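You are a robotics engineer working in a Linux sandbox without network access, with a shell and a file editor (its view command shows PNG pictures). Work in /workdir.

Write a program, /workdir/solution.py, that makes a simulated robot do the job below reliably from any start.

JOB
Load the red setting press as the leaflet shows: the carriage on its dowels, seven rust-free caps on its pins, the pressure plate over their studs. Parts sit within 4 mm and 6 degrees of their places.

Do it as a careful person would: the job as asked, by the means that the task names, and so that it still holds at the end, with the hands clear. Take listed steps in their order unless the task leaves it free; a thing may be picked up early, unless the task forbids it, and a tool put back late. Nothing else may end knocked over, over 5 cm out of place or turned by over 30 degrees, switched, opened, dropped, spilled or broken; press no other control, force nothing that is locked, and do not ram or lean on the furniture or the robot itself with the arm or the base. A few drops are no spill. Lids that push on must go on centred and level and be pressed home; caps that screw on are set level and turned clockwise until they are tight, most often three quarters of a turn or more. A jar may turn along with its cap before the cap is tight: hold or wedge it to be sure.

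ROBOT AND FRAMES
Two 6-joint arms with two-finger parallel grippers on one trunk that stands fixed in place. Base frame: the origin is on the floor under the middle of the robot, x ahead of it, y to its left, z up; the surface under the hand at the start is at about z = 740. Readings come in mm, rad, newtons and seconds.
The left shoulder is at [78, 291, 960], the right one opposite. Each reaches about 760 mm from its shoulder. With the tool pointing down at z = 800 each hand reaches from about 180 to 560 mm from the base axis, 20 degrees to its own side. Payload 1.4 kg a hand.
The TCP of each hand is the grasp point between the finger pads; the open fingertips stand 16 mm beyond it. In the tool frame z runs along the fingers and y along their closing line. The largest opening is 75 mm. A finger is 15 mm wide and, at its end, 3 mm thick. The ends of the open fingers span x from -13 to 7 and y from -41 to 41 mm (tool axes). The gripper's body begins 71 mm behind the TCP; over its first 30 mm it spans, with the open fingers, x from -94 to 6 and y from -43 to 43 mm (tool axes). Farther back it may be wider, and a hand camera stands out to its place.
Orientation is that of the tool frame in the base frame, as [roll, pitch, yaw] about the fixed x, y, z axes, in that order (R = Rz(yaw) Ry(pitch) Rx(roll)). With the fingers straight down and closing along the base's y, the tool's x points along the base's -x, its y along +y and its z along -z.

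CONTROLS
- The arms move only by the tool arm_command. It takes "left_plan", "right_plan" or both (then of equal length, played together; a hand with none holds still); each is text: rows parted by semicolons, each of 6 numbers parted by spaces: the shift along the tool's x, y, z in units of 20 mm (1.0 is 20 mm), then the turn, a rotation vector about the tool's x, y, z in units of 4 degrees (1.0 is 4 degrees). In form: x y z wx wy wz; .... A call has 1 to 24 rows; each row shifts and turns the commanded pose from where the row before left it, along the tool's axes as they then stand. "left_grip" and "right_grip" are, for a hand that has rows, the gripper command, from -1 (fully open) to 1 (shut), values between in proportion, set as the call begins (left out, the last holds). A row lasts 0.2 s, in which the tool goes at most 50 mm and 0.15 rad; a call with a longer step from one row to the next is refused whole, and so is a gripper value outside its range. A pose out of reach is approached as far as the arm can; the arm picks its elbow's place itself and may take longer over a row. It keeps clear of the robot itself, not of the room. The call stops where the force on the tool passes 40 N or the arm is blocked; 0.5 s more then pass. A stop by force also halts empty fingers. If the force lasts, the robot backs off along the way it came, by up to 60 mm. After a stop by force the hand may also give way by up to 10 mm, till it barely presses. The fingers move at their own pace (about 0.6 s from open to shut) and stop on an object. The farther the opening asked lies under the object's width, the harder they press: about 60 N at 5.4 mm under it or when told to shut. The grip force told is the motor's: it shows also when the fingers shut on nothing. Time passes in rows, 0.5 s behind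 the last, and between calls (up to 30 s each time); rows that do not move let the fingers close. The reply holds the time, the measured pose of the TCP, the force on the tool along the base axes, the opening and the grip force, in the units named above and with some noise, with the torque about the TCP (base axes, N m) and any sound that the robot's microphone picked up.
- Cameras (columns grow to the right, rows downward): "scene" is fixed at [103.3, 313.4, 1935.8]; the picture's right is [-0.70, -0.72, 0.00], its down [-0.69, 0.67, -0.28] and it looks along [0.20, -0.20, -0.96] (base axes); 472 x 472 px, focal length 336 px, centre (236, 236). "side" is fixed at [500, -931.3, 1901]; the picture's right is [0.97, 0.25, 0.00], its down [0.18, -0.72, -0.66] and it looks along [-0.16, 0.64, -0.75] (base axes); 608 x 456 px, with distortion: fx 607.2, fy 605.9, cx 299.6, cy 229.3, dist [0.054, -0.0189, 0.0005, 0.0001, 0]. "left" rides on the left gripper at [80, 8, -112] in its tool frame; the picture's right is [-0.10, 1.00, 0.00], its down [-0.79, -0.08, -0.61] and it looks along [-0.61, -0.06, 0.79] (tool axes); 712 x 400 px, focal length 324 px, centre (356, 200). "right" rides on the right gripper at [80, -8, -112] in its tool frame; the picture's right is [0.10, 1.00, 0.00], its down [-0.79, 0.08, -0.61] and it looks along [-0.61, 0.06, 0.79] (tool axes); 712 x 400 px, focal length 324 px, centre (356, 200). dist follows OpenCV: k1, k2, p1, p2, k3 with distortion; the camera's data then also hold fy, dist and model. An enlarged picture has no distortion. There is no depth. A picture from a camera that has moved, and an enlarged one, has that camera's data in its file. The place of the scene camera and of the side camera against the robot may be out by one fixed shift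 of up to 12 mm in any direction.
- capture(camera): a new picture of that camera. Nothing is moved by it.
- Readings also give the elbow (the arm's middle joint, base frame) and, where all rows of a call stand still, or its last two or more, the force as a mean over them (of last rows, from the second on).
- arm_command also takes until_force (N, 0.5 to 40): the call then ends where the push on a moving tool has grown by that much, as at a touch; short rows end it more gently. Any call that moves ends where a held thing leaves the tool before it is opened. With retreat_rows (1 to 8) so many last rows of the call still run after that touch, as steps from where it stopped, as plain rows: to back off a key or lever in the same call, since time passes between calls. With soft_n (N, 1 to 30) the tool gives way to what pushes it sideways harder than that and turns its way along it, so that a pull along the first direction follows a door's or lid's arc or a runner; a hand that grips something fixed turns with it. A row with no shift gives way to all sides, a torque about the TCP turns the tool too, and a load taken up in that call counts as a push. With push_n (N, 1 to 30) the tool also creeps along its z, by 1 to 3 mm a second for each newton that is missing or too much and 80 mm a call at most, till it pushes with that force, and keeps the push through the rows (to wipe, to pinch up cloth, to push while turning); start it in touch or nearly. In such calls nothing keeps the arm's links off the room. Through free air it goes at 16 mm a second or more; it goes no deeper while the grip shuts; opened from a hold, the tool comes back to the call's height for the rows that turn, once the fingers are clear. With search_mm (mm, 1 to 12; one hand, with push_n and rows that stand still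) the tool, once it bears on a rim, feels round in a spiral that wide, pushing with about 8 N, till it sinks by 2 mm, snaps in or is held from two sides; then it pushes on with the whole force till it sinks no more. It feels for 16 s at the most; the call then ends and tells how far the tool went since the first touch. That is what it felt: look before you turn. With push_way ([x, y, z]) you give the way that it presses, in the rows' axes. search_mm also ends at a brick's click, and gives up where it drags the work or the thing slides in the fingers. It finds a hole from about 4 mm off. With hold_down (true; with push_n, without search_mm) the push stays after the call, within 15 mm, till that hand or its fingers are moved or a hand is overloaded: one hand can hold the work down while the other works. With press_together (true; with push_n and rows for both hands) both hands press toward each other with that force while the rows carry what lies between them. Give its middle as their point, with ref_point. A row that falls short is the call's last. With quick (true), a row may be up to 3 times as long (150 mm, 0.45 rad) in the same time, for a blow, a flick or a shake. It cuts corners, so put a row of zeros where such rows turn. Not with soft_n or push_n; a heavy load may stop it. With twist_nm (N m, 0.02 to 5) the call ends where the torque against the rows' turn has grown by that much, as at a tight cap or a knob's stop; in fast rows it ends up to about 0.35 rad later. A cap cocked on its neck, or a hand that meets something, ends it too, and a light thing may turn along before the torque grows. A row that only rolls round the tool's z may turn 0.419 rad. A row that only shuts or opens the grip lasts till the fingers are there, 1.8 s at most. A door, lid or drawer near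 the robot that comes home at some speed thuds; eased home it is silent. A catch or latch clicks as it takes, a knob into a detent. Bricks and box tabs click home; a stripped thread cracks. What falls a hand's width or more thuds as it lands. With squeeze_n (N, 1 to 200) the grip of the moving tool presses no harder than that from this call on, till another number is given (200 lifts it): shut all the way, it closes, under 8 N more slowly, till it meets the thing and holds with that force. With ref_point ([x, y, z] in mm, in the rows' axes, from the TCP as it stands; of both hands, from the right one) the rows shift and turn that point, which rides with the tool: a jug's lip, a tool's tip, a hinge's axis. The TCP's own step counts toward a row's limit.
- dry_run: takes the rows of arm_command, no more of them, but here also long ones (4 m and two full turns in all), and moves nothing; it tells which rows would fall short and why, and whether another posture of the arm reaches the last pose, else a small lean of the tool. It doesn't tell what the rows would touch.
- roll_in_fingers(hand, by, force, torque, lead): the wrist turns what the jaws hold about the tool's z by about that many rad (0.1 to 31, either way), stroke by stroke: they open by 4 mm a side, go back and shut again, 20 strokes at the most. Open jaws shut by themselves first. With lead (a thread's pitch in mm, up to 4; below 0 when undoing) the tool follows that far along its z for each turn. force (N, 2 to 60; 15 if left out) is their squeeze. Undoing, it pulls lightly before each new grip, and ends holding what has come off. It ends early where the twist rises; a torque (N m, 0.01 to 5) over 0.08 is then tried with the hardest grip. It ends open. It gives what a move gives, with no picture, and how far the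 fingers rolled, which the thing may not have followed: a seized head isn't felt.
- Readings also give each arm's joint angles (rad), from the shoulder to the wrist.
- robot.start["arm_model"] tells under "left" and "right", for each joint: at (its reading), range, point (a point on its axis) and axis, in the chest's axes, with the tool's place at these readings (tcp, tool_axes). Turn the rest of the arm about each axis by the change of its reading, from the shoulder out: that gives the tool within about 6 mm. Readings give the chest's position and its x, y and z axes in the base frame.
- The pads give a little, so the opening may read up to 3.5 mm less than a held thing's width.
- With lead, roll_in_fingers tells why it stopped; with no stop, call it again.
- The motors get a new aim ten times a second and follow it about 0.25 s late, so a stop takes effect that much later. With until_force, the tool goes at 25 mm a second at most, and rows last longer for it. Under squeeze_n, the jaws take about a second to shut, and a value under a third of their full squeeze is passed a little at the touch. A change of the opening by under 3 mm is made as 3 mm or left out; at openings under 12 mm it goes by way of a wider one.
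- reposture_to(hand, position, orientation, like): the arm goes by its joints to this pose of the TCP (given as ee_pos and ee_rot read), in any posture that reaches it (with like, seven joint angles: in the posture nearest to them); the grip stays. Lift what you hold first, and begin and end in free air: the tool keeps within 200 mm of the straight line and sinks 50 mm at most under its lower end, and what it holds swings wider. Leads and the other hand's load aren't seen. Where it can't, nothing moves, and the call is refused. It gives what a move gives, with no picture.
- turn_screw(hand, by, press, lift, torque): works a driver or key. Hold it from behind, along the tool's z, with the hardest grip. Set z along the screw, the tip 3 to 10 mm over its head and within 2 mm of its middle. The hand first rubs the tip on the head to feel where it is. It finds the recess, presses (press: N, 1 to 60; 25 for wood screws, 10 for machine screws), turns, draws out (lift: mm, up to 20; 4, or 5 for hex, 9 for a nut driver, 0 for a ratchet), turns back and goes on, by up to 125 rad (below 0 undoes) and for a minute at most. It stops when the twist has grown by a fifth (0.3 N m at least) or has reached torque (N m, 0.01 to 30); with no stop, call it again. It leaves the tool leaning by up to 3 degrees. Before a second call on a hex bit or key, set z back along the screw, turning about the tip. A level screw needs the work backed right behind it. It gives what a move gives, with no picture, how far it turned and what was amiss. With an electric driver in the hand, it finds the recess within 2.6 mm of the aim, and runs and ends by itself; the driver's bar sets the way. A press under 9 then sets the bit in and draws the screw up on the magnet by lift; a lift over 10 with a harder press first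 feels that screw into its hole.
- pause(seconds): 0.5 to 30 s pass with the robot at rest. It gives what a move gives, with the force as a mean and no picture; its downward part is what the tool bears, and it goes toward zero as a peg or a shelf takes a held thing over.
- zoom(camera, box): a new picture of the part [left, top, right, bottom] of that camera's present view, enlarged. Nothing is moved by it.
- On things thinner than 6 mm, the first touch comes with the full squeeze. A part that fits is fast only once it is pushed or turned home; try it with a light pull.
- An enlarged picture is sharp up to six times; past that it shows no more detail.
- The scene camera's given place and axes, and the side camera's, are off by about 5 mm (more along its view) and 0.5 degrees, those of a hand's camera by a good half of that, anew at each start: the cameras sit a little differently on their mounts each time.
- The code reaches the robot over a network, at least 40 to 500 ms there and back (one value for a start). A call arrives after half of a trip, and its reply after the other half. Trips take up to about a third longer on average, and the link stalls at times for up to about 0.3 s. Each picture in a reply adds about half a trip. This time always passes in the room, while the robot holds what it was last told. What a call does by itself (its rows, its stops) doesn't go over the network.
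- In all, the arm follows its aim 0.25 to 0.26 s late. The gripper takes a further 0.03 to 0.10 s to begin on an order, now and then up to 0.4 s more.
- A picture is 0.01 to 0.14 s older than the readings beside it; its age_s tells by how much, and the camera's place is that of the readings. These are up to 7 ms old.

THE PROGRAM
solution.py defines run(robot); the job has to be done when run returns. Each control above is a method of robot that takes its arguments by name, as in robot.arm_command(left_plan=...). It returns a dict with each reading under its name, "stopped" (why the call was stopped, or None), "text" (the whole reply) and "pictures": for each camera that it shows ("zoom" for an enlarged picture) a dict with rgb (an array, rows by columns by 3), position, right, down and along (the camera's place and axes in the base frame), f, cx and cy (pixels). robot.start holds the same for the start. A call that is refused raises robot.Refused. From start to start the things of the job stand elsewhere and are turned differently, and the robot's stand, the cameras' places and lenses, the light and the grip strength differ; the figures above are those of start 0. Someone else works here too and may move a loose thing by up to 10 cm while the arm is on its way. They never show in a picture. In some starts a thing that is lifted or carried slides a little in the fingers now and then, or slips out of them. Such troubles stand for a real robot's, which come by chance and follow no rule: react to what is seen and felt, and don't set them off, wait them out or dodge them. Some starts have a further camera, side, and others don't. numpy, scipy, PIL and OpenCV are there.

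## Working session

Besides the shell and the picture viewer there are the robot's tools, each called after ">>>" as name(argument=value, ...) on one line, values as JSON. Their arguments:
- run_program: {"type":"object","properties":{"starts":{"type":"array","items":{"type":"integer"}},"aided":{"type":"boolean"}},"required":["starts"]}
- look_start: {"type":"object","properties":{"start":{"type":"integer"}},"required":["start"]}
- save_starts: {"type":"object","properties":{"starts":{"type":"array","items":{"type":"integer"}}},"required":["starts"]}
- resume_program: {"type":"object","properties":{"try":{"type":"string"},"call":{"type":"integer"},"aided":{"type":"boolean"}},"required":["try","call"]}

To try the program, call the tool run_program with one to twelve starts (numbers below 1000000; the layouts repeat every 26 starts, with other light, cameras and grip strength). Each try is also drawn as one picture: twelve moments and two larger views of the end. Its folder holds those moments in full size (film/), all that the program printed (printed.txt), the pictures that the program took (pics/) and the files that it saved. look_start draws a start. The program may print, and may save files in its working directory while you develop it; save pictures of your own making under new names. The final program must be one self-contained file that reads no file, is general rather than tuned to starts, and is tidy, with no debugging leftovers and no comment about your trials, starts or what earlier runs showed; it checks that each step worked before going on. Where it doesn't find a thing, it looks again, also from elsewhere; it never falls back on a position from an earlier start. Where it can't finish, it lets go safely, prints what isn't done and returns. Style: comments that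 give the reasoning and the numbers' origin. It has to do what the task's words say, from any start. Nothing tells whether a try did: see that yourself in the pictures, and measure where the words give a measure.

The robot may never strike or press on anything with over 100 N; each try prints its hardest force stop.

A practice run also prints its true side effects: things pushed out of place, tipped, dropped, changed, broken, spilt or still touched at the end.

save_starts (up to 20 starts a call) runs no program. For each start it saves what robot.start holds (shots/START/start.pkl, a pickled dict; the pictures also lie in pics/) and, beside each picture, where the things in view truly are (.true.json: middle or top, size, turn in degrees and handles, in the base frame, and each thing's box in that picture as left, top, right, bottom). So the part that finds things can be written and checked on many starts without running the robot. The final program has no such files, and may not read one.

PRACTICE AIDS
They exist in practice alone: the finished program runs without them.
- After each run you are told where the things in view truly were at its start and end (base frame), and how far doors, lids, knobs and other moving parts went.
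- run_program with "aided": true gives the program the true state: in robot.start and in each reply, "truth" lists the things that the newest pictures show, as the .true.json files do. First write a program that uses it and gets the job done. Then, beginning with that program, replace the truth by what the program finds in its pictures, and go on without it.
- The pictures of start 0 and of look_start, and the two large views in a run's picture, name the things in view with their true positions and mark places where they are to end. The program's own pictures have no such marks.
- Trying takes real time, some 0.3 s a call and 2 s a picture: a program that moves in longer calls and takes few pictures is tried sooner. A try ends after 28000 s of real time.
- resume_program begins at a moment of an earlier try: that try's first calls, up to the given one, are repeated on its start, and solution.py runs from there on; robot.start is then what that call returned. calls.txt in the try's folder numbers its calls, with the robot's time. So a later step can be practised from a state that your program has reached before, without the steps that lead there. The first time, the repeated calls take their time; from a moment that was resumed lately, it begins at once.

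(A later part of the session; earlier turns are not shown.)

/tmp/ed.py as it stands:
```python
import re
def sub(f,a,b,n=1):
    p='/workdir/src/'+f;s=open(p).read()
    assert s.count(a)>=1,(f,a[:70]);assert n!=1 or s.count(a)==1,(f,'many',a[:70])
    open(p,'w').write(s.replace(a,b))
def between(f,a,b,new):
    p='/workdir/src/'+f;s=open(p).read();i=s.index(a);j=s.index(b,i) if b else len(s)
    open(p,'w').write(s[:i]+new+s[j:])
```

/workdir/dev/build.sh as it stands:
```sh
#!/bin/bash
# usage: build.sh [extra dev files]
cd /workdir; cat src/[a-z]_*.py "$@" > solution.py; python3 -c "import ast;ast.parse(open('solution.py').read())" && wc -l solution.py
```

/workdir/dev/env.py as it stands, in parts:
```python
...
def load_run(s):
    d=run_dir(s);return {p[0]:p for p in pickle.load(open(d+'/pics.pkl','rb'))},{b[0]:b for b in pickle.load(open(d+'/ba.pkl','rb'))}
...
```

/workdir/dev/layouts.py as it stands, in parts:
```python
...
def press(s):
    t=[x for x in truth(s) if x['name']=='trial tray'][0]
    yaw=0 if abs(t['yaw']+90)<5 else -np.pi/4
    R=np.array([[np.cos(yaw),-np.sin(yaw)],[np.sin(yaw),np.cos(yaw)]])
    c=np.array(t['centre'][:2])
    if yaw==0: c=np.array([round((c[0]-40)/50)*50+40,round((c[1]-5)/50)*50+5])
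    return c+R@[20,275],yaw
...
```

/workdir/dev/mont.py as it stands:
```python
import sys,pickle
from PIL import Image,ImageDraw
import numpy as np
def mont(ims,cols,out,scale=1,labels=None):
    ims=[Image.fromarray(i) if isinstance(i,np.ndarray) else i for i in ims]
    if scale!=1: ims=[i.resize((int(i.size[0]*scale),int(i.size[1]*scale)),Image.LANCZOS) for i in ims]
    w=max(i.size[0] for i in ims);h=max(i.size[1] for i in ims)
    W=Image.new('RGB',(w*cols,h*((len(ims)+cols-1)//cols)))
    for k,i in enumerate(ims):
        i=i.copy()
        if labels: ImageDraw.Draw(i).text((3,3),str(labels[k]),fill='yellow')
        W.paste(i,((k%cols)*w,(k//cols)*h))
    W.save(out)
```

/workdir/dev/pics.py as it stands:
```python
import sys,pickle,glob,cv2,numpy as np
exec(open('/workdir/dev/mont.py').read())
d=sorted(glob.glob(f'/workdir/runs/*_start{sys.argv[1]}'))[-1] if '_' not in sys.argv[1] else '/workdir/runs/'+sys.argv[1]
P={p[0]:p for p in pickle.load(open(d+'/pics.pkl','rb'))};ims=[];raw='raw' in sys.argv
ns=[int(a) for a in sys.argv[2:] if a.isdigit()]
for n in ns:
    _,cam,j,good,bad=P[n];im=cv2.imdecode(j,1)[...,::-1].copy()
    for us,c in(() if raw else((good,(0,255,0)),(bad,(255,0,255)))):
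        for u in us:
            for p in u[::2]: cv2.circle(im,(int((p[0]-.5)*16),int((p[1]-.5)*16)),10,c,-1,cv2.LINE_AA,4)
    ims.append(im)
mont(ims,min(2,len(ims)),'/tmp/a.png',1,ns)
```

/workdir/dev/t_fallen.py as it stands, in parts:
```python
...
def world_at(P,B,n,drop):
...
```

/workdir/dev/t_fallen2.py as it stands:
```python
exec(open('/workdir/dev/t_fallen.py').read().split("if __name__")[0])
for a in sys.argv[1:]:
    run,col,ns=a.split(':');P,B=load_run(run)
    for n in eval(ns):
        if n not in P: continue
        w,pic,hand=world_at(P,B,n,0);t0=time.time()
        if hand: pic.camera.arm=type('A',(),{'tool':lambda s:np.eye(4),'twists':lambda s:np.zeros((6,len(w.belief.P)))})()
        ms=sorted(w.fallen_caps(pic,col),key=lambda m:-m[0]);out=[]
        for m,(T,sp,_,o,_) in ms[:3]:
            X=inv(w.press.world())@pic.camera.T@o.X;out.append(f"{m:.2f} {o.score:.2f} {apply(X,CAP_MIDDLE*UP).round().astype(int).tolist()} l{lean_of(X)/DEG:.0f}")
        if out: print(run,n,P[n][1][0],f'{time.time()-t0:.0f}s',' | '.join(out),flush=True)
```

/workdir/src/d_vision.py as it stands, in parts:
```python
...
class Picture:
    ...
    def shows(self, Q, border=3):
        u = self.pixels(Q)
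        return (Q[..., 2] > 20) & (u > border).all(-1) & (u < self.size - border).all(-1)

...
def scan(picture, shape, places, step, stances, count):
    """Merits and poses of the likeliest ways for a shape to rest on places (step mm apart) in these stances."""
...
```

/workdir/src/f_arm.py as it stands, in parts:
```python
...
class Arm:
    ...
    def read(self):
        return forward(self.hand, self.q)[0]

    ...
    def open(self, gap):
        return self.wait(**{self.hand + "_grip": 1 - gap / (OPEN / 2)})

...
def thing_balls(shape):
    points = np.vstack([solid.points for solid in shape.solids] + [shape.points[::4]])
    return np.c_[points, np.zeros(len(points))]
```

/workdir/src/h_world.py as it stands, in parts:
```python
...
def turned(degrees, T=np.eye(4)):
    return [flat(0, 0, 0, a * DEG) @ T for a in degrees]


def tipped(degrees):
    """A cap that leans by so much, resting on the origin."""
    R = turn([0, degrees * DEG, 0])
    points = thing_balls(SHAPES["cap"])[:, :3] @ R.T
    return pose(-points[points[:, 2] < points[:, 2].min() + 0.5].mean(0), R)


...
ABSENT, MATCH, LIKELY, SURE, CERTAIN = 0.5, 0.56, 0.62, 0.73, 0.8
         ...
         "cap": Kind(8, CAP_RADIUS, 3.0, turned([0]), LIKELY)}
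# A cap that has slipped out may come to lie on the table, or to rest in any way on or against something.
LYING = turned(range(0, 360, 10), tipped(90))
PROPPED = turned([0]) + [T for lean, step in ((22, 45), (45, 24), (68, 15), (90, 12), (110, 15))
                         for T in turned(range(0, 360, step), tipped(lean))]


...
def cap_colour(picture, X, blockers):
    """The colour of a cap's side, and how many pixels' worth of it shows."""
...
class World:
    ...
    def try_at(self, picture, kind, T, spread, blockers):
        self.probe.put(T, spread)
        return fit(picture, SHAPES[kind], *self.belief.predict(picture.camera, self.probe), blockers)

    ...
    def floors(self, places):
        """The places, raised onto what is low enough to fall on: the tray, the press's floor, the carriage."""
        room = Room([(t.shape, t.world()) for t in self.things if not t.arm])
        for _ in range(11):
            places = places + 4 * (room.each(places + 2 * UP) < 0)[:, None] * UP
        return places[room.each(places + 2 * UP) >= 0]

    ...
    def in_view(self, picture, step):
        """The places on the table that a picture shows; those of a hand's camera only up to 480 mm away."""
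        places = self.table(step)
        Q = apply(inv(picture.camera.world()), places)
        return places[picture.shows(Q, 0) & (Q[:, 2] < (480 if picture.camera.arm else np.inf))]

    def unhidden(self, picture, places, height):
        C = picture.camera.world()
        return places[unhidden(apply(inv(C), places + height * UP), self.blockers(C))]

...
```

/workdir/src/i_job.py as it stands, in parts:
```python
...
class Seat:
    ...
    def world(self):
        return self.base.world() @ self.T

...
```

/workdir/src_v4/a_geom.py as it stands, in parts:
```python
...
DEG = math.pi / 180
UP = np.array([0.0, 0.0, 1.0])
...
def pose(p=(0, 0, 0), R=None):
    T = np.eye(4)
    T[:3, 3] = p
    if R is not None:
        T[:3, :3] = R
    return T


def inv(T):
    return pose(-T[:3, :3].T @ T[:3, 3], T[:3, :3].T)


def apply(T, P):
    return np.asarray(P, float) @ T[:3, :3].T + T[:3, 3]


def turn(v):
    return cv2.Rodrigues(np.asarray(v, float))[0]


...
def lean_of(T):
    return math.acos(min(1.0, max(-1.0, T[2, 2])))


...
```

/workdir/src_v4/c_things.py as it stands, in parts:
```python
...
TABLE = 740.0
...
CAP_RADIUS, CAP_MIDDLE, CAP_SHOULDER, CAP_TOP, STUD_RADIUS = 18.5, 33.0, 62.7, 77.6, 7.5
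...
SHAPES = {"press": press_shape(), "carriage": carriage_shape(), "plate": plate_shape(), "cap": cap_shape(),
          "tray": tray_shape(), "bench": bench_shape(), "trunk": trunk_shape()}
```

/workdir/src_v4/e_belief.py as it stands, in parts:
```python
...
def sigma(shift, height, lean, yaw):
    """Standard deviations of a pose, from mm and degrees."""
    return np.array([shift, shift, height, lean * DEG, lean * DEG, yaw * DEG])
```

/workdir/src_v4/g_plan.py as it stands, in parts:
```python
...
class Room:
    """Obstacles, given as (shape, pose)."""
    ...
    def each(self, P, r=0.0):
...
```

```bash
cd /workdir; sed -n '47,54p' runs/022_start186/log.txt | cut -c1-250; sed -n '46,55p' runs/023_start212/log.txt | cut -c1-250;  sed -n '62,70p' runs/022_start194/log.txt | cut -c1-250; cat > dev/t_fallen3.py <<'EOF'
exec(open('/workdir/dev/t_fallen.py').read().split("if __name__")[0])
for a in sys.argv[1:]:
    run,col,ns,at=a.split(':');P,B=load_run(run);at=np.array(eval(at))
    for n in eval(ns):
        if n not in P: continue
        w,picture,hand=world_at(P,B,n,0);t0=time.time();self=w
        if hand: picture.camera.arm=type('A',(),{'tool':lambda s:np.eye(4),'twists':lambda s:np.zeros((6,len(w.belief.P)))})()
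        C, others = picture.camera.world(), Room([(t.shape, t.world()) for t in self.things if not t.arm])
        places, blockers = self.unhidden(picture, self.floors(self.in_view(picture, 4.0)), 25), self.blockers(C)
        aw=apply(w.press.world(),at)
        if not picture.shows(apply(inv(C),aw[None]))[0]: continue
        print(run,n,P[n][1],'places near',(np.linalg.norm((places-aw)[:,:2],axis=1)<45).sum())
        low, near = places[:, 2] < TABLE + 1, others.each(places + 10 * UP, 40) < 0
        tight, free = sigma(4, 0.5, 0.3, 6), sigma(4, 6, 7, 6)
        for nm,where, stances, spread, tries, least in (('L',low, LYING, tight, 4, LIKELY), ('R',~low, PROPPED, free, 10, CERTAIN),('N',low & near, PROPPED, free, 3, SURE)):
            for i,(m, T) in enumerate(scan(picture, SHAPES["cap"], places[where], 4.0, stances, 14)):
                if np.linalg.norm(apply(T,CAP_MIDDLE*UP)[:2]-aw[:2])>50: continue
                o = self.try_at(picture, "cap", T, spread, blockers)
                if not o: continue
                X=inv(w.press.world())@C@o.X
                axis = apply(C @ o.X, np.outer((0, CAP_MIDDLE, CAP_TOP), UP))
                print('   ',nm,i,f'{m:.0f} sc {o.score:.2f} sh {o.share:.2f}',X[:3,3].round(),f'lean {lean_of(X)/DEG:.0f}',cap_colour(picture,o.X,blockers)[0],'touch',others.each(apply(C @ o.X, thing_balls(SHAPES["cap"])[:, :3])).min().round(1),'mid',others.each(axis)[1].round(1))
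EOF
python3 dev/t_fallen3.py '186:blue:range(32,56):(-125,-180,45)' '023_start212:blue:range(35,60):(14,-300,40)'
```

```text
[74]     left rows 5 {'left_grip': 1.0} F [-0.7  0.4 -0.3] gap 0.0 
[75] TROUBLE the cap has slipped out
[78]   pic32 left olive18:0.95/0.9/1 olive19:0.96/1.0/0 rusty21:0.91/0.7/1 brigh22:0.92/0.4/0 brigh23:0.89/1.0/0 | no: pre:0.95/0.0/1 
[110]   found blue24 0.81 [-122.4 -202.3   59.5] yaw 105.3 lean 117.7
[110] plan blue24 [-122.4 -202.3   59.5] yaw 105.3 lean 117.7 cost 31.6 left SIDE tilt 2 head -77 relay [-157.8  337.3] lean 90
[114]   pic62 left press12:0.88/0.1/4 olive18:0.91/0.5/2 olive19:0.96/1.0/1 rusty21:0.88/0.7/1 brigh22:0.93/0.4/0 brigh23:0.89/1.0/0 blue24:0.58/0.9/9 | no:  
[114] inspected blue24 True [-120.9 -208.    63.8] yaw 110.0 lean 119.0 TRUE blue d [341.0, 47.0, 778.0] y-147.0 t134
[114] plan blue24 [-120.9 -208.    63.8] yaw 110.0 lean 119.0 cost 31.1 left SIDE tilt 1 head -82 relay [-172.8  292.3] lean 90
[74]     left rows 5 {'left_grip': 1.0} F [ 0.1 -0.6 -0.1] gap 0.0 
[75] TROUBLE the cap has slipped out
[76]     left rows 5 {'left_grip': 1.0} F [-0.3 -0.7 -1. ] gap 0.0 
[78]   pic35 left rusty19:0.85/0.6/2 brigh20:0.82/1.0/0 brigh21:0.86/1.0/0 olive22:0.94/1.0/2 olive23:0.93/0.9/1 | no: pre:0.95/0.0/1 
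[116]   found blue24 0.86 [   6.4 -318.7   43.8] yaw 88.6 lean 69.1
[116] plan blue24 [   6.4 -318.7   43.8] yaw 88.6 lean 69.1 cost 4.2 right  tilt 7 head 86 direct
[119]   pic71 right press12:0.92/0.6/1 carri14:0.85/0.8/1 olive16:0.89/1.0/1 brigh17:0.86/0.8/0 rusty19:0.87/0.7/0 olive22:0.92/1.0/1 olive23:0.87/1.0/0 blue24:0.80/0.7/10 | no:  
[121]   pic72 right press12:0.91/0.3/0 carri14:0.85/0.5/1 olive16:0.91/1.0/0 brigh17:0.90/0.7/0 rusty19:0.87/0.6/0 olive22:0.89/1.0/1 olive23:0.91/1.0/1 blue24:0.93/0.7/0 | no:  
[124]   pic73 right press12:0.92/0.4/2 carri14:0.84/0.2/1 rusty19:0.89/0.7/1 olive22:0.95/0.6/1 olive23:0.93/0.8/1 blue24:0.92/0.8/1 | no:  
[124] inspected blue24 True [  13.8 -331.    27.4] yaw 80.1 lean 69.8 TRUE blue d [466.0, -12.0, 780.0] y-11.0 t70
[105]     right rows 5 {'right_grip': -0.06666666666666665} F [ 1.  -0.2  0.2] gap 40.0 
[106]     right rows 5 {'right_grip': 1.0} F [ 0.8 -0.8  0. ] gap 0.0 
[107] TROUBLE the cap has slipped out
[110]   pic37 right brigh17:0.82/1.0/1 brigh22:0.75/0.3/1 | no: pre:0.99/0.1/1 
[129]   found brigh25 0.78 [  89.4 -283.4   43.3] yaw -86.0 lean 96.1
[150]   pic71 right press12:0.93/0.4/5 brigh17:0.79/1.0/0 brigh20:0.88/1.0/1 | no: cap:0.51/0.3/18 
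[158]   pic72 left press12:0.92/0.3/1 carri24:0.83/0.4/6 plate15:0.93/0.6/0 | no:  
[165]   pic73 right press12:0.90/0.2/3 brigh17:0.74/1.0/1 | no: car:0.90/0.0/2 
[172]   pic74 left press12:0.93/0.3/2 | no: car:0.85/0.1/1 
186 33 fixed places near 343
    L 2 109 sc 0.68 sh 0.58 [-135. -204.   20.] lean 90 None touch -14.5 mid -10.4
    R 3 153 sc 0.68 sh 1.00 [-123. -262.   49.] lean 92 blue touch -1.4 mid 17.5
    N 1 121 sc 0.67 sh 0.72 [-101. -208.   22.] lean 77 blue touch -14.3 mid -0.7
186 44 fixed places near 343
    L 3 93 sc 0.42 sh 0.43 [ -75. -212.   17.] lean 90 blue touch -13.6 mid -12.6
    L 9 87 sc 0.73 sh 0.57 [-134. -205.   18.] lean 90 None touch -14.3 mid -12.1
    R 0 152 sc 0.55 sh 1.00 [-116. -262.   55.] lean 99 blue touch -1.3 mid 19.9
    R 1 144 sc 0.65 sh 1.00 [-130. -256.   69.] lean 109 blue touch 4.1 mid 27.7
    N 0 120 sc 0.60 sh 0.78 [-106. -209.   17.] lean 65 blue touch -8.2 mid 0.6
    N 3 104 sc 0.67 sh 0.88 [-153. -221.   19.] lean 72 blue touch -10.7 mid -1.2
    N 10 90 sc 0.73 sh 0.58 [-134. -204.   20.] lean 89 None touch -14.9 mid -10.2
186 45 fixed places near 343
    L 8 93 sc 0.75 sh 0.57 [-134. -204.   20.] lean 90 None touch -14.4 mid -10.5
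    L 9 92 sc 0.50 sh 0.45 [ -77. -212.   17.] lean 90 blue touch -14.1 mid -13.3
    R 0 147 sc 0.64 sh 1.00 [-124. -260.   51.] lean 88 blue touch 2.4 mid 21.8
    N 0 123 sc 0.62 sh 0.78 [-106. -209.   17.] lean 65 blue touch -8.3 mid 0.5
    N 4 104 sc 0.69 sh 0.92 [-152. -220.   19.] lean 71 blue touch -9.2 mid -0.4
    N 7 97 sc 0.74 sh 0.57 [-134. -204.   20.] lean 91 None touch -14.9 mid -10.8
186 49 fixed places near 350
    L 2 104 sc 0.53 sh 0.82 [-129. -126.   18.] lean 90 bright touch 5.9 mid 15.2
    L 4 103 sc 0.52 sh 0.81 [ -45. -182.   19.] lean 90 bright touch 8.1 mid 27.1
    L 7 100 sc 0.53 sh 0.90 [-122. -188.   18.] lean 90 bright touch 0.8 mid 18.3
    N 1 112 sc 0.56 sh 1.00 [-125. -186.   19.] lean 61 bright touch 2.6 mid 21.2
    N 3 105 sc 0.54 sh 0.69 [-152. -184.   13.] lean 67 olive touch -11.7 mid -13.4
    N 7 100 sc 0.52 sh 0.92 [-127. -138.   26.] lean 71 bright touch 3.6 mid 16.9
    N 11 94 sc 0.67 sh 0.66 [-124. -193.   22.] lean 74 blue touch -11.1 mid 1.5
186 51 fixed places near 316
    L 6 94 sc 0.44 sh 0.89 [-132. -127.   18.] lean 90 bright touch 6.2 mid 16.6
    L 7 89 sc 0.43 sh 0.88 [-124. -193.   19.] lean 90 bright touch 0.7 mid 21.2
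    L 10 80 sc 0.41 sh 0.71 [-163. -175.   20.] lean 90 None touch -10.8 mid -7.9
    R 10 93 sc 0.49 sh 1.00 [-121. -210.   62.] lean 61 bright touch 8.0 mid 30.0
    N 5 104 sc 0.46 sh 1.00 [-124. -195.   27.] lean 69 bright touch 2.2 mid 21.9
    N 7 101 sc 0.49 sh 0.86 [-161. -181.   21.] lean 61 bright touch -1.0 mid -17.2
    N 8 98 sc 0.47 sh 0.62 [-131. -139.   28.] lean 113 bright touch -2.8 mid 22.0
    N 11 92 sc 0.40 sh 0.98 [-124. -166.    4.] lean 18 bright touch -0.1 mid 21.1
186 52 fixed places near 351
    L 0 128 sc 0.75 sh 0.29 [-125. -188.   18.] lean 90 blue touch -14.4 mid -9.9
    L 3 107 sc 0.48 sh 0.86 [-130. -128.   18.] lean 90 bright touch 5.2 mid 16.2
    L 7 100 sc 0.43 sh 0.99 [-126. -178.   19.] lean 90 bright touch 1.3 mid 19.6
    N 0 121 sc 0.47 sh 0.67 [-122. -206.   15.] lean 72 bright touch -1.1 mid 23.8
    N 2 118 sc 0.50 sh 0.89 [-132. -124.   35.] lean 116 bright touch 8.5 mid 18.4
186 53 fixed places near 349
    L 0 119 sc 0.82 sh 0.29 [-125. -188.   18.] lean 90 blue touch -14.7 mid -9.4
    L 2 105 sc 0.50 sh 0.80 [-128. -127.   18.] lean 90 bright touch 4.1 mid 14.1
    L 5 103 sc 0.49 sh 0.92 [-121. -187.   19.] lean 90 bright touch 1.7 mid 18.6
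    N 3 118 sc 0.58 sh 0.95 [-121. -191.   26.] lean 62 bright touch -0.4 mid 16.9
    N 6 109 sc 0.53 sh 0.89 [-122. -174.    7.] lean 42 bright touch 2.2 mid 18.1
    N 11 105 sc 0.55 sh 0.82 [-157. -186.   21.] lean 61 bright touch -5.9 mid -9.1
186 55 fixed places near 315
    L 6 98 sc 0.43 sh 0.89 [-132. -127.   19.] lean 90 bright touch 7.0 mid 16.5
    L 7 89 sc 0.43 sh 0.94 [-125. -189.   20.] lean 90 bright touch 3.2 mid 20.3
    N 5 101 sc 0.41 sh 0.71 [-121. -203.   19.] lean 63 bright touch 1.6 mid 22.1
    N 6 98 sc 0.49 sh 0.85 [-133. -122.   32.] lean 121 bright touch 4.3 mid 18.9
    N 9 89 sc 0.56 sh 0.90 [-127. -126.   23.] lean 96 bright touch 3.1 mid 17.8
    N 12 76 sc 0.59 sh 0.53 [-162. -186.   20.] lean 61 olive touch -2.4 mid -13.0
    N 13 76 sc 0.43 sh 0.86 [-128. -119.   13.] lean 86 bright touch 4.5 mid 18.9
023_start212 35 left places near 401
    R 1 116 sc 0.70 sh 1.00 [  35. -224.   53.] lean 88 None touch 4.8 mid 24.7
    R 3 106 sc 0.69 sh 0.73 [  -4. -330.   44.] lean 96 blue touch -10.5 mid 10.0
    R 5 97 sc 0.57 sh 0.86 [  16. -272.   43.] lean 94 blue touch -9.3 mid 10.5
    R 8 94 sc 0.48 sh 0.74 [ -28. -250.   63.] lean 100 None touch -12.8 mid 23.8
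    R 9 93 sc 0.55 sh 0.85 [  -6. -222.   56.] lean 88 None touch 7.0 mid 22.0
    R 10 92 sc 0.48 sh 1.00 [  55. -294.   54.] lean 87 bright touch 5.3 mid 25.7
    R 11 91 sc 0.45 sh 0.75 [  -9. -244.   46.] lean 96 blue touch -8.0 mid 12.5
    R 12 90 sc 0.54 sh 1.00 [   1. -292.   57.] lean 94 None touch 5.4 mid 25.1
023_start212 36 fixed places near 308
    R 1 148 sc 0.58 sh 1.00 [   8. -219.   51.] lean 86 bright touch 2.2 mid 22.8
    R 3 143 sc 0.63 sh 1.00 [  93. -302.   71.] lean 103 bright touch 11.1 mid 30.0
    R 7 134 sc 0.54 sh 1.00 [  91. -301.   52.] lean 93 bright touch 0.4 mid 20.0
    R 10 128 sc 0.68 sh 0.66 [  16. -338.   53.] lean 90 blue touch 4.3 mid 22.9
023_start212 46 fixed places near 401
    R 0 162 sc 0.67 sh 1.00 [  10. -338.   53.] lean 95 blue touch -0.1 mid 19.9
    R 1 162 sc 0.73 sh 1.00 [   6. -337.   68.] lean 100 blue touch 11.1 mid 30.0
023_start212 50 fixed places near 401
    R 0 159 sc 0.66 sh 1.00 [   9. -334.   51.] lean 93 blue touch -1.4 mid 18.3
    R 1 156 sc 0.72 sh 1.00 [  10. -336.   74.] lean 100 blue touch 16.4 mid 30.0
023_start212 55 fixed places near 401
    R 3 157 sc 0.69 sh 0.99 [  82. -282.   67.] lean 113 None touch -0.3 mid 24.1
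    R 11 134 sc 0.76 sh 1.00 [   7. -319.   45.] lean 72 blue touch -1.9 mid 25.6
    R 12 132 sc 0.68 sh 1.00 [  82. -291.   51.] lean 83 None touch 2.2 mid 24.5
```

```bash
cd /workdir; python3 dev/t_fallen2.py '186:blue:range(56,64)' '023_start212:blue:range(58,74)'; python3 dev/pics.py 186 44 61 62 63 raw
```

```text
023_start212 66 f 5s 0.45 0.85 [4, -287, 56] l69
023_start212 67 f 10s 0.43 0.83 [4, -287, 57] l69
023_start212 69 f 5s 0.43 0.83 [4, -287, 56] l69
023_start212 72 r 10s 0.45 0.85 [4, -308, 51] l77
```

View /tmp/a.png

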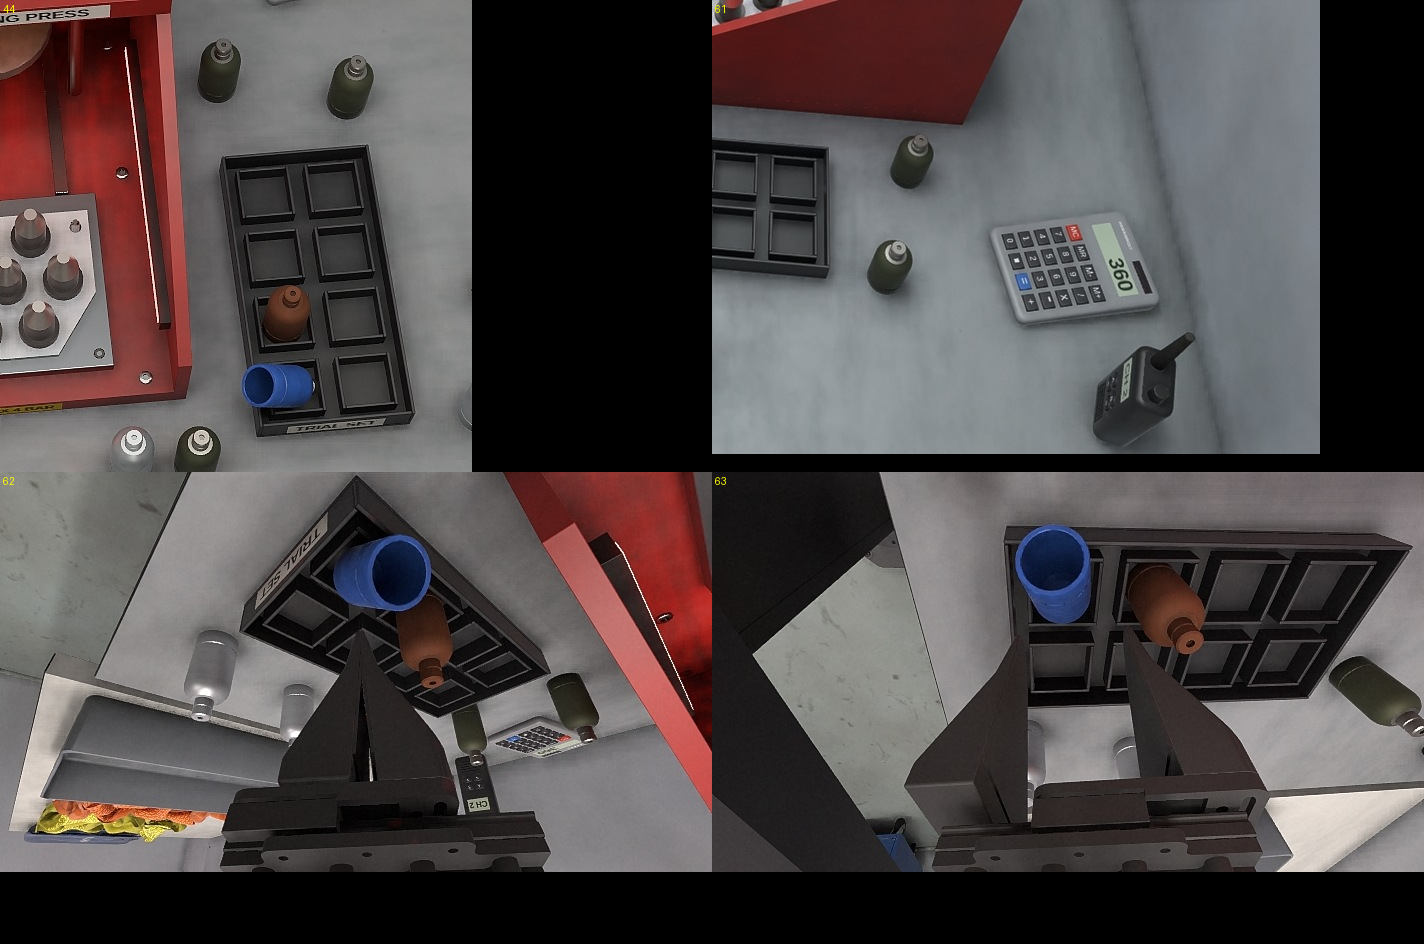

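```bash
cd /workdir; sed -n '56,72p' runs/022_start194/log.txt | cut -c1-200;  python3 dev/pics.py 194 36 37 50 71 raw
```

```text
[89] take blue21
[90]     right rows 5 {'right_grip': 0.36} F [-0.2 -0.3  0.9] gap 24.0 
[92]   pic35 right brigh17:0.84/1.0/1 blue21:0.93/0.7/3 brigh22:0.94/0.1/1 | no: pre:0.98/0.0/0 
[96]   pic36 right brigh17:0.90/1.0/1 blue21:0.87/0.6/1 brigh22:0.74/0.5/1 | no:  
[101]     right rows 5 {'right_grip': 1.0} F [-0.9  0.8  0.5] gap 13.9 
[103] FORCED DROP
[105]     right rows 5 {'right_grip': -0.06666666666666665} F [ 1.  -0.2  0.2] gap 40.0 
[106]     right rows 5 {'right_grip': 1.0} F [ 0.8 -0.8  0. ] gap 0.0 
[107] TROUBLE the cap has slipped out
[110]   pic37 right brigh17:0.82/1.0/1 brigh22:0.75/0.3/1 | no: pre:0.99/0.1/1 
[129]   found brigh25 0.78 [  89.4 -283.4   43.3] yaw -86.0 lean 96.1
[150]   pic71 right press12:0.93/0.4/5 brigh17:0.79/1.0/0 brigh20:0.88/1.0/1 | no: cap:0.51/0.3/18 
[158]   pic72 left press12:0.92/0.3/1 carri24:0.83/0.4/6 plate15:0.93/0.6/0 | no:  
[165]   pic73 right press12:0.90/0.2/3 brigh17:0.74/1.0/1 | no: car:0.90/0.0/2 
[172]   pic74 left press12:0.93/0.3/2 | no: car:0.85/0.1/1 
[174]   pic75 left press12:0.93/0.3/4 carri24:0.83/0.1/1 | no:  
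[177]   pic76 left press12:0.78/0.3/4 | no:  
```

View /tmp/a.png

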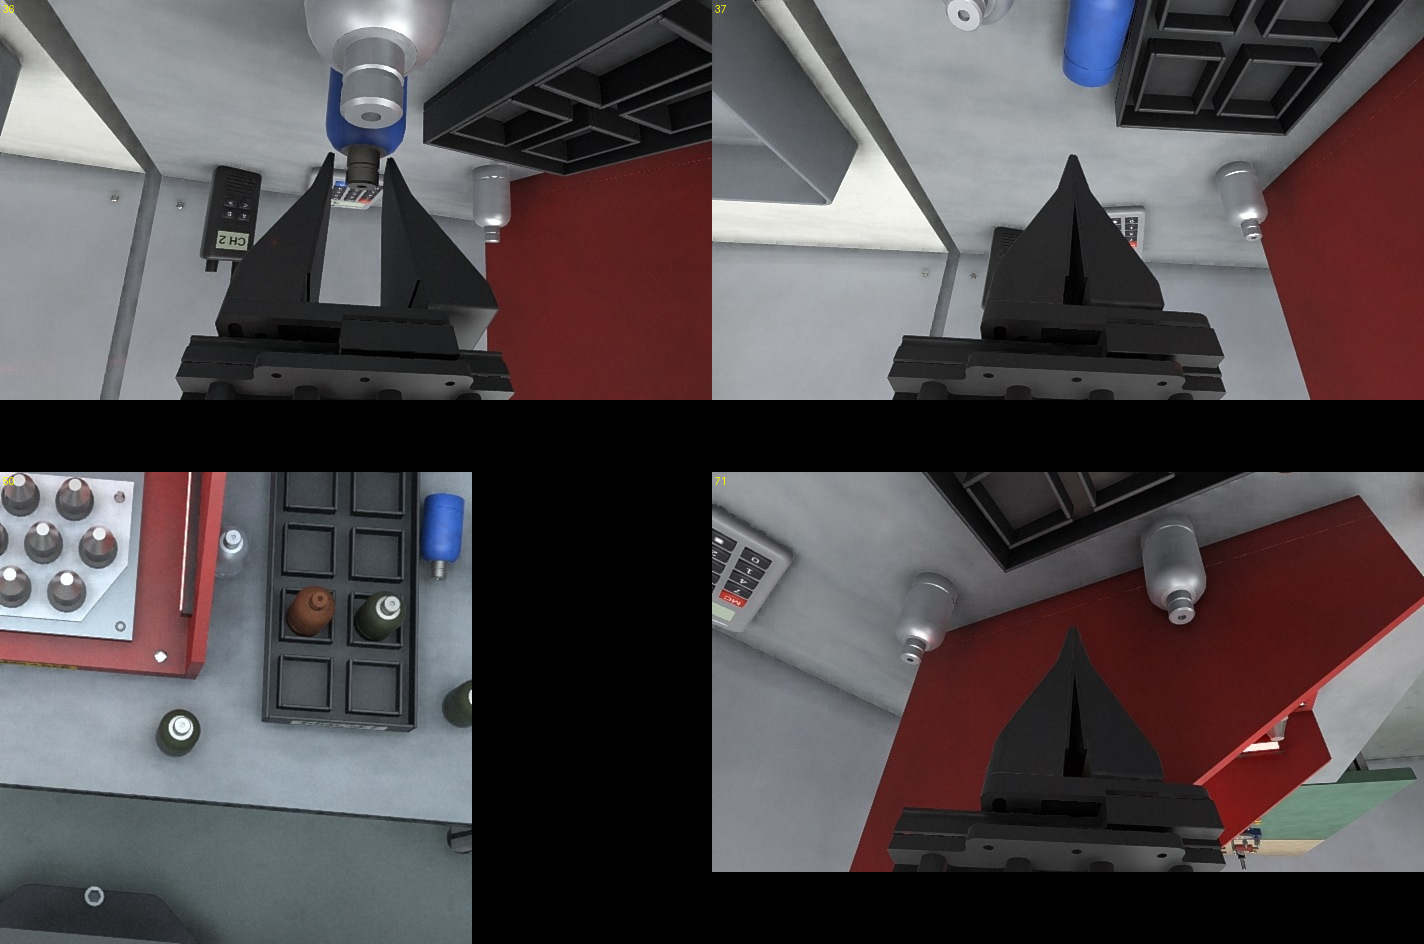

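```bash
cd /workdir; python3 - <<'EOF'
exec(open('/workdir/dev/ed.py').read())
f='src/h_world.py'
s=open(f).read()
s=s.replace('''def tipped(degrees):
    """A cap that leans by so much, resting on the origin."""
    R = turn([0, degrees * DEG, 0])
    points = thing_balls(SHAPES["cap"])[:, :3] @ R.T
    return pose(-points[points[:, 2] < points[:, 2].min() + 0.5].mean(0), R)
''','''def tipped(degrees, step):
    """A cap that leans by so much, resting on the origin, toward every step degrees."""
    R = turn([0, degrees * DEG, 0])
    points = thing_balls(SHAPES["cap"])[:, :3] @ R.T
    return turned(range(0, 360, step), pose(-points[points[:, 2] < points[:, 2].min() + 0.5].mean(0), R))
''')
s=s.replace('''# A cap that has slipped out may come to lie on the table, or to rest in any way on or against something.
LYING = turned(range(0, 360, 10), tipped(90))
PROPPED = turned([0]) + [T for lean, step in ((22, 45), (45, 24), (68, 15), (90, 12), (110, 15))
                         for T in turned(range(0, 360, step), tipped(lean))]
''','''# A cap that has slipped out may lie on the table, rest on or against something, or stick in a cell of the tray.
LYING = tipped(90, 10)
PROPPED = turned([0]) + tipped(22, 45) + tipped(45, 24) + tipped(68, 15) + tipped(90, 12) + tipped(110, 15)
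STUCK = tipped(22, 45) + tipped(45, 24) + tipped(120, 15) + tipped(138, 20) + tipped(158, 40) + tipped(180, 360)
''')
s=s.replace('''        tight, free = sigma(4, 0.5, 0.3, 6), sigma(4, 6, 7, 6)
        for where, stances, spread, tries, least in ((low, LYING, tight, 4, LIKELY), (~low, PROPPED, free, 10, CERTAIN),
                                                     (low & near, PROPPED, free, 3, SURE)):
            for _, T in scan(picture, SHAPES["cap"], places[where], 4.0, stances, tries):
''','''        cells = self.free("cap", places * (1, 1, 0) + TABLE * UP)
        tight, free = sigma(4, 0.5, 0.3, 6), sigma(4, 6, 7, 6)
        for where, stances, spread, tries, least in ((places[low], LYING, tight, 4, LIKELY),
                                                     (places[low & near], PROPPED, free, 3, SURE),
                                                     (places[~low], PROPPED, free, 10, CERTAIN),
                                                     (cells[cells[:, 2] > TABLE], STUCK, free, 6, CERTAIN)):
            for _, T in scan(picture, SHAPES["cap"], where, 4.0, stances, tries):
''')
open(f,'w').write(s)
EOF
grep -n "tipped" src/*.py dev/*.py | cut -c1-160; python3 dev/t_fallen2.py '186:blue:[33,44,45,52,53,56,57,58,59,60,62,63]' '194:blue:[37,50,51,52]' '023_start212:blue:[35,36,46,50,55,66,71,72,73]'
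```

```text
src/h_world.py:10:def tipped(degrees, step):
src/h_world.py:28:LYING = tipped(90, 10)
src/h_world.py:29:PROPPED = turned([0]) + tipped(22, 45) + tipped(45, 24) + tipped(68, 15) + tipped(90, 12) + tipped(110, 15)
src/h_world.py:30:STUCK = tipped(22, 45) + tipped(45, 24) + tipped(120, 15) + tipped(138, 20) + tipped(158, 40) + tipped(180, 360)
dev/t_fall.py:8:        a=rng.uniform(0,6.3);T=flat(*(p0[:2]+rng.uniform(30,60)*np.array([np.cos(a),np.sin(a)])+rng.normal(0,10,2)),TABLE,a+rng.normal(0,.4))@ti
dev/t_fall2.py:19:            a=h+rng.normal(0,.5+k/50);T=flat(*(p0[:2]+rng.uniform(10,35)*np.array([np.cos(a),np.sin(a)])+rng.normal(0,5,2)),TABLE,a)@shifted(t
dev/t_lying.py:5:C0=SHAPES['cap'];ST=turned(range(0,360,12),tipped(90))
186 33 f 11s 0.43 0.83 [-116, -232, 44] l135
186 52 f 10s 0.42 0.82 [-115, -237, 51] l157
186 53 f 10s 0.41 0.81 [-115, -237, 50] l159
186 57 f 11s 0.42 0.82 [-115, -237, 51] l158
194 50 f 7s 0.49 0.80 [51, -372, 18] l90
194 52 f 6s 0.50 0.81 [51, -372, 18] l90
023_start212 66 f 7s 0.45 0.85 [4, -287, 56] l69
023_start212 72 r 14s 0.46 0.86 [12, -299, 39] l46 | 0.45 0.85 [4, -308, 51] l77
```

```bash
cd /workdir; python3 - <<'EOF'
f='src/h_world.py'
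s=open(f).read()
s=s.replace('''PROPPED = turned([0]) + tipped(22, 45) + tipped(45, 24) + tipped(68, 15) + tipped(90, 12) + tipped(110, 15)
STUCK = tipped(22, 45) + tipped(45, 24) + tipped(120, 15) + tipped(138, 20) + tipped(158, 40) + tipped(180, 360)
''','''LEANING = tipped(22, 45) + tipped(45, 24) + tipped(68, 15)
PROPPED = turned([0]) + LEANING + tipped(90, 12) + tipped(110, 15)
STUCK = LEANING + tipped(120, 15) + tipped(138, 20) + tipped(158, 40) + tipped(180, 360)
''')
open(f,'w').write(s)
EOF
python3 dev/t_fallen2.py '023_start212:blue:[35,36,46,50,55,66,71,72,73]' '194:olive:[37,50,51,52,71]' '194:bright:[37,50,51,52,71]' '186:olive:[33,44,52,62,63]' '186:bright:[33,44,52,62,63]'
```

```text
023_start212 35 l 20s 0.42 0.82 [11, -299, 40] l70
023_start212 66 f 6s 0.45 0.85 [4, -287, 56] l69
023_start212 72 r 14s 0.53 0.93 [11, -301, 40] l70 | 0.45 0.85 [4, -308, 51] l77
023_start212 73 r 19s 0.48 0.88 [11, -301, 40] l71
```

```bash
cd /workdir; awk 'length>120' src/*.py; rm -rf src_v5; cp -r src src_v5; dev/build.sh dev/x_debug.py; python3 -c "print([(s,s%26) for s in (319,323,329,312,314,316,321,325)])"
```

```text
1972 solution.py
[(319, 7), (323, 11), (329, 17), (312, 0), (314, 2), (316, 4), (321, 9), (325, 13)]
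```

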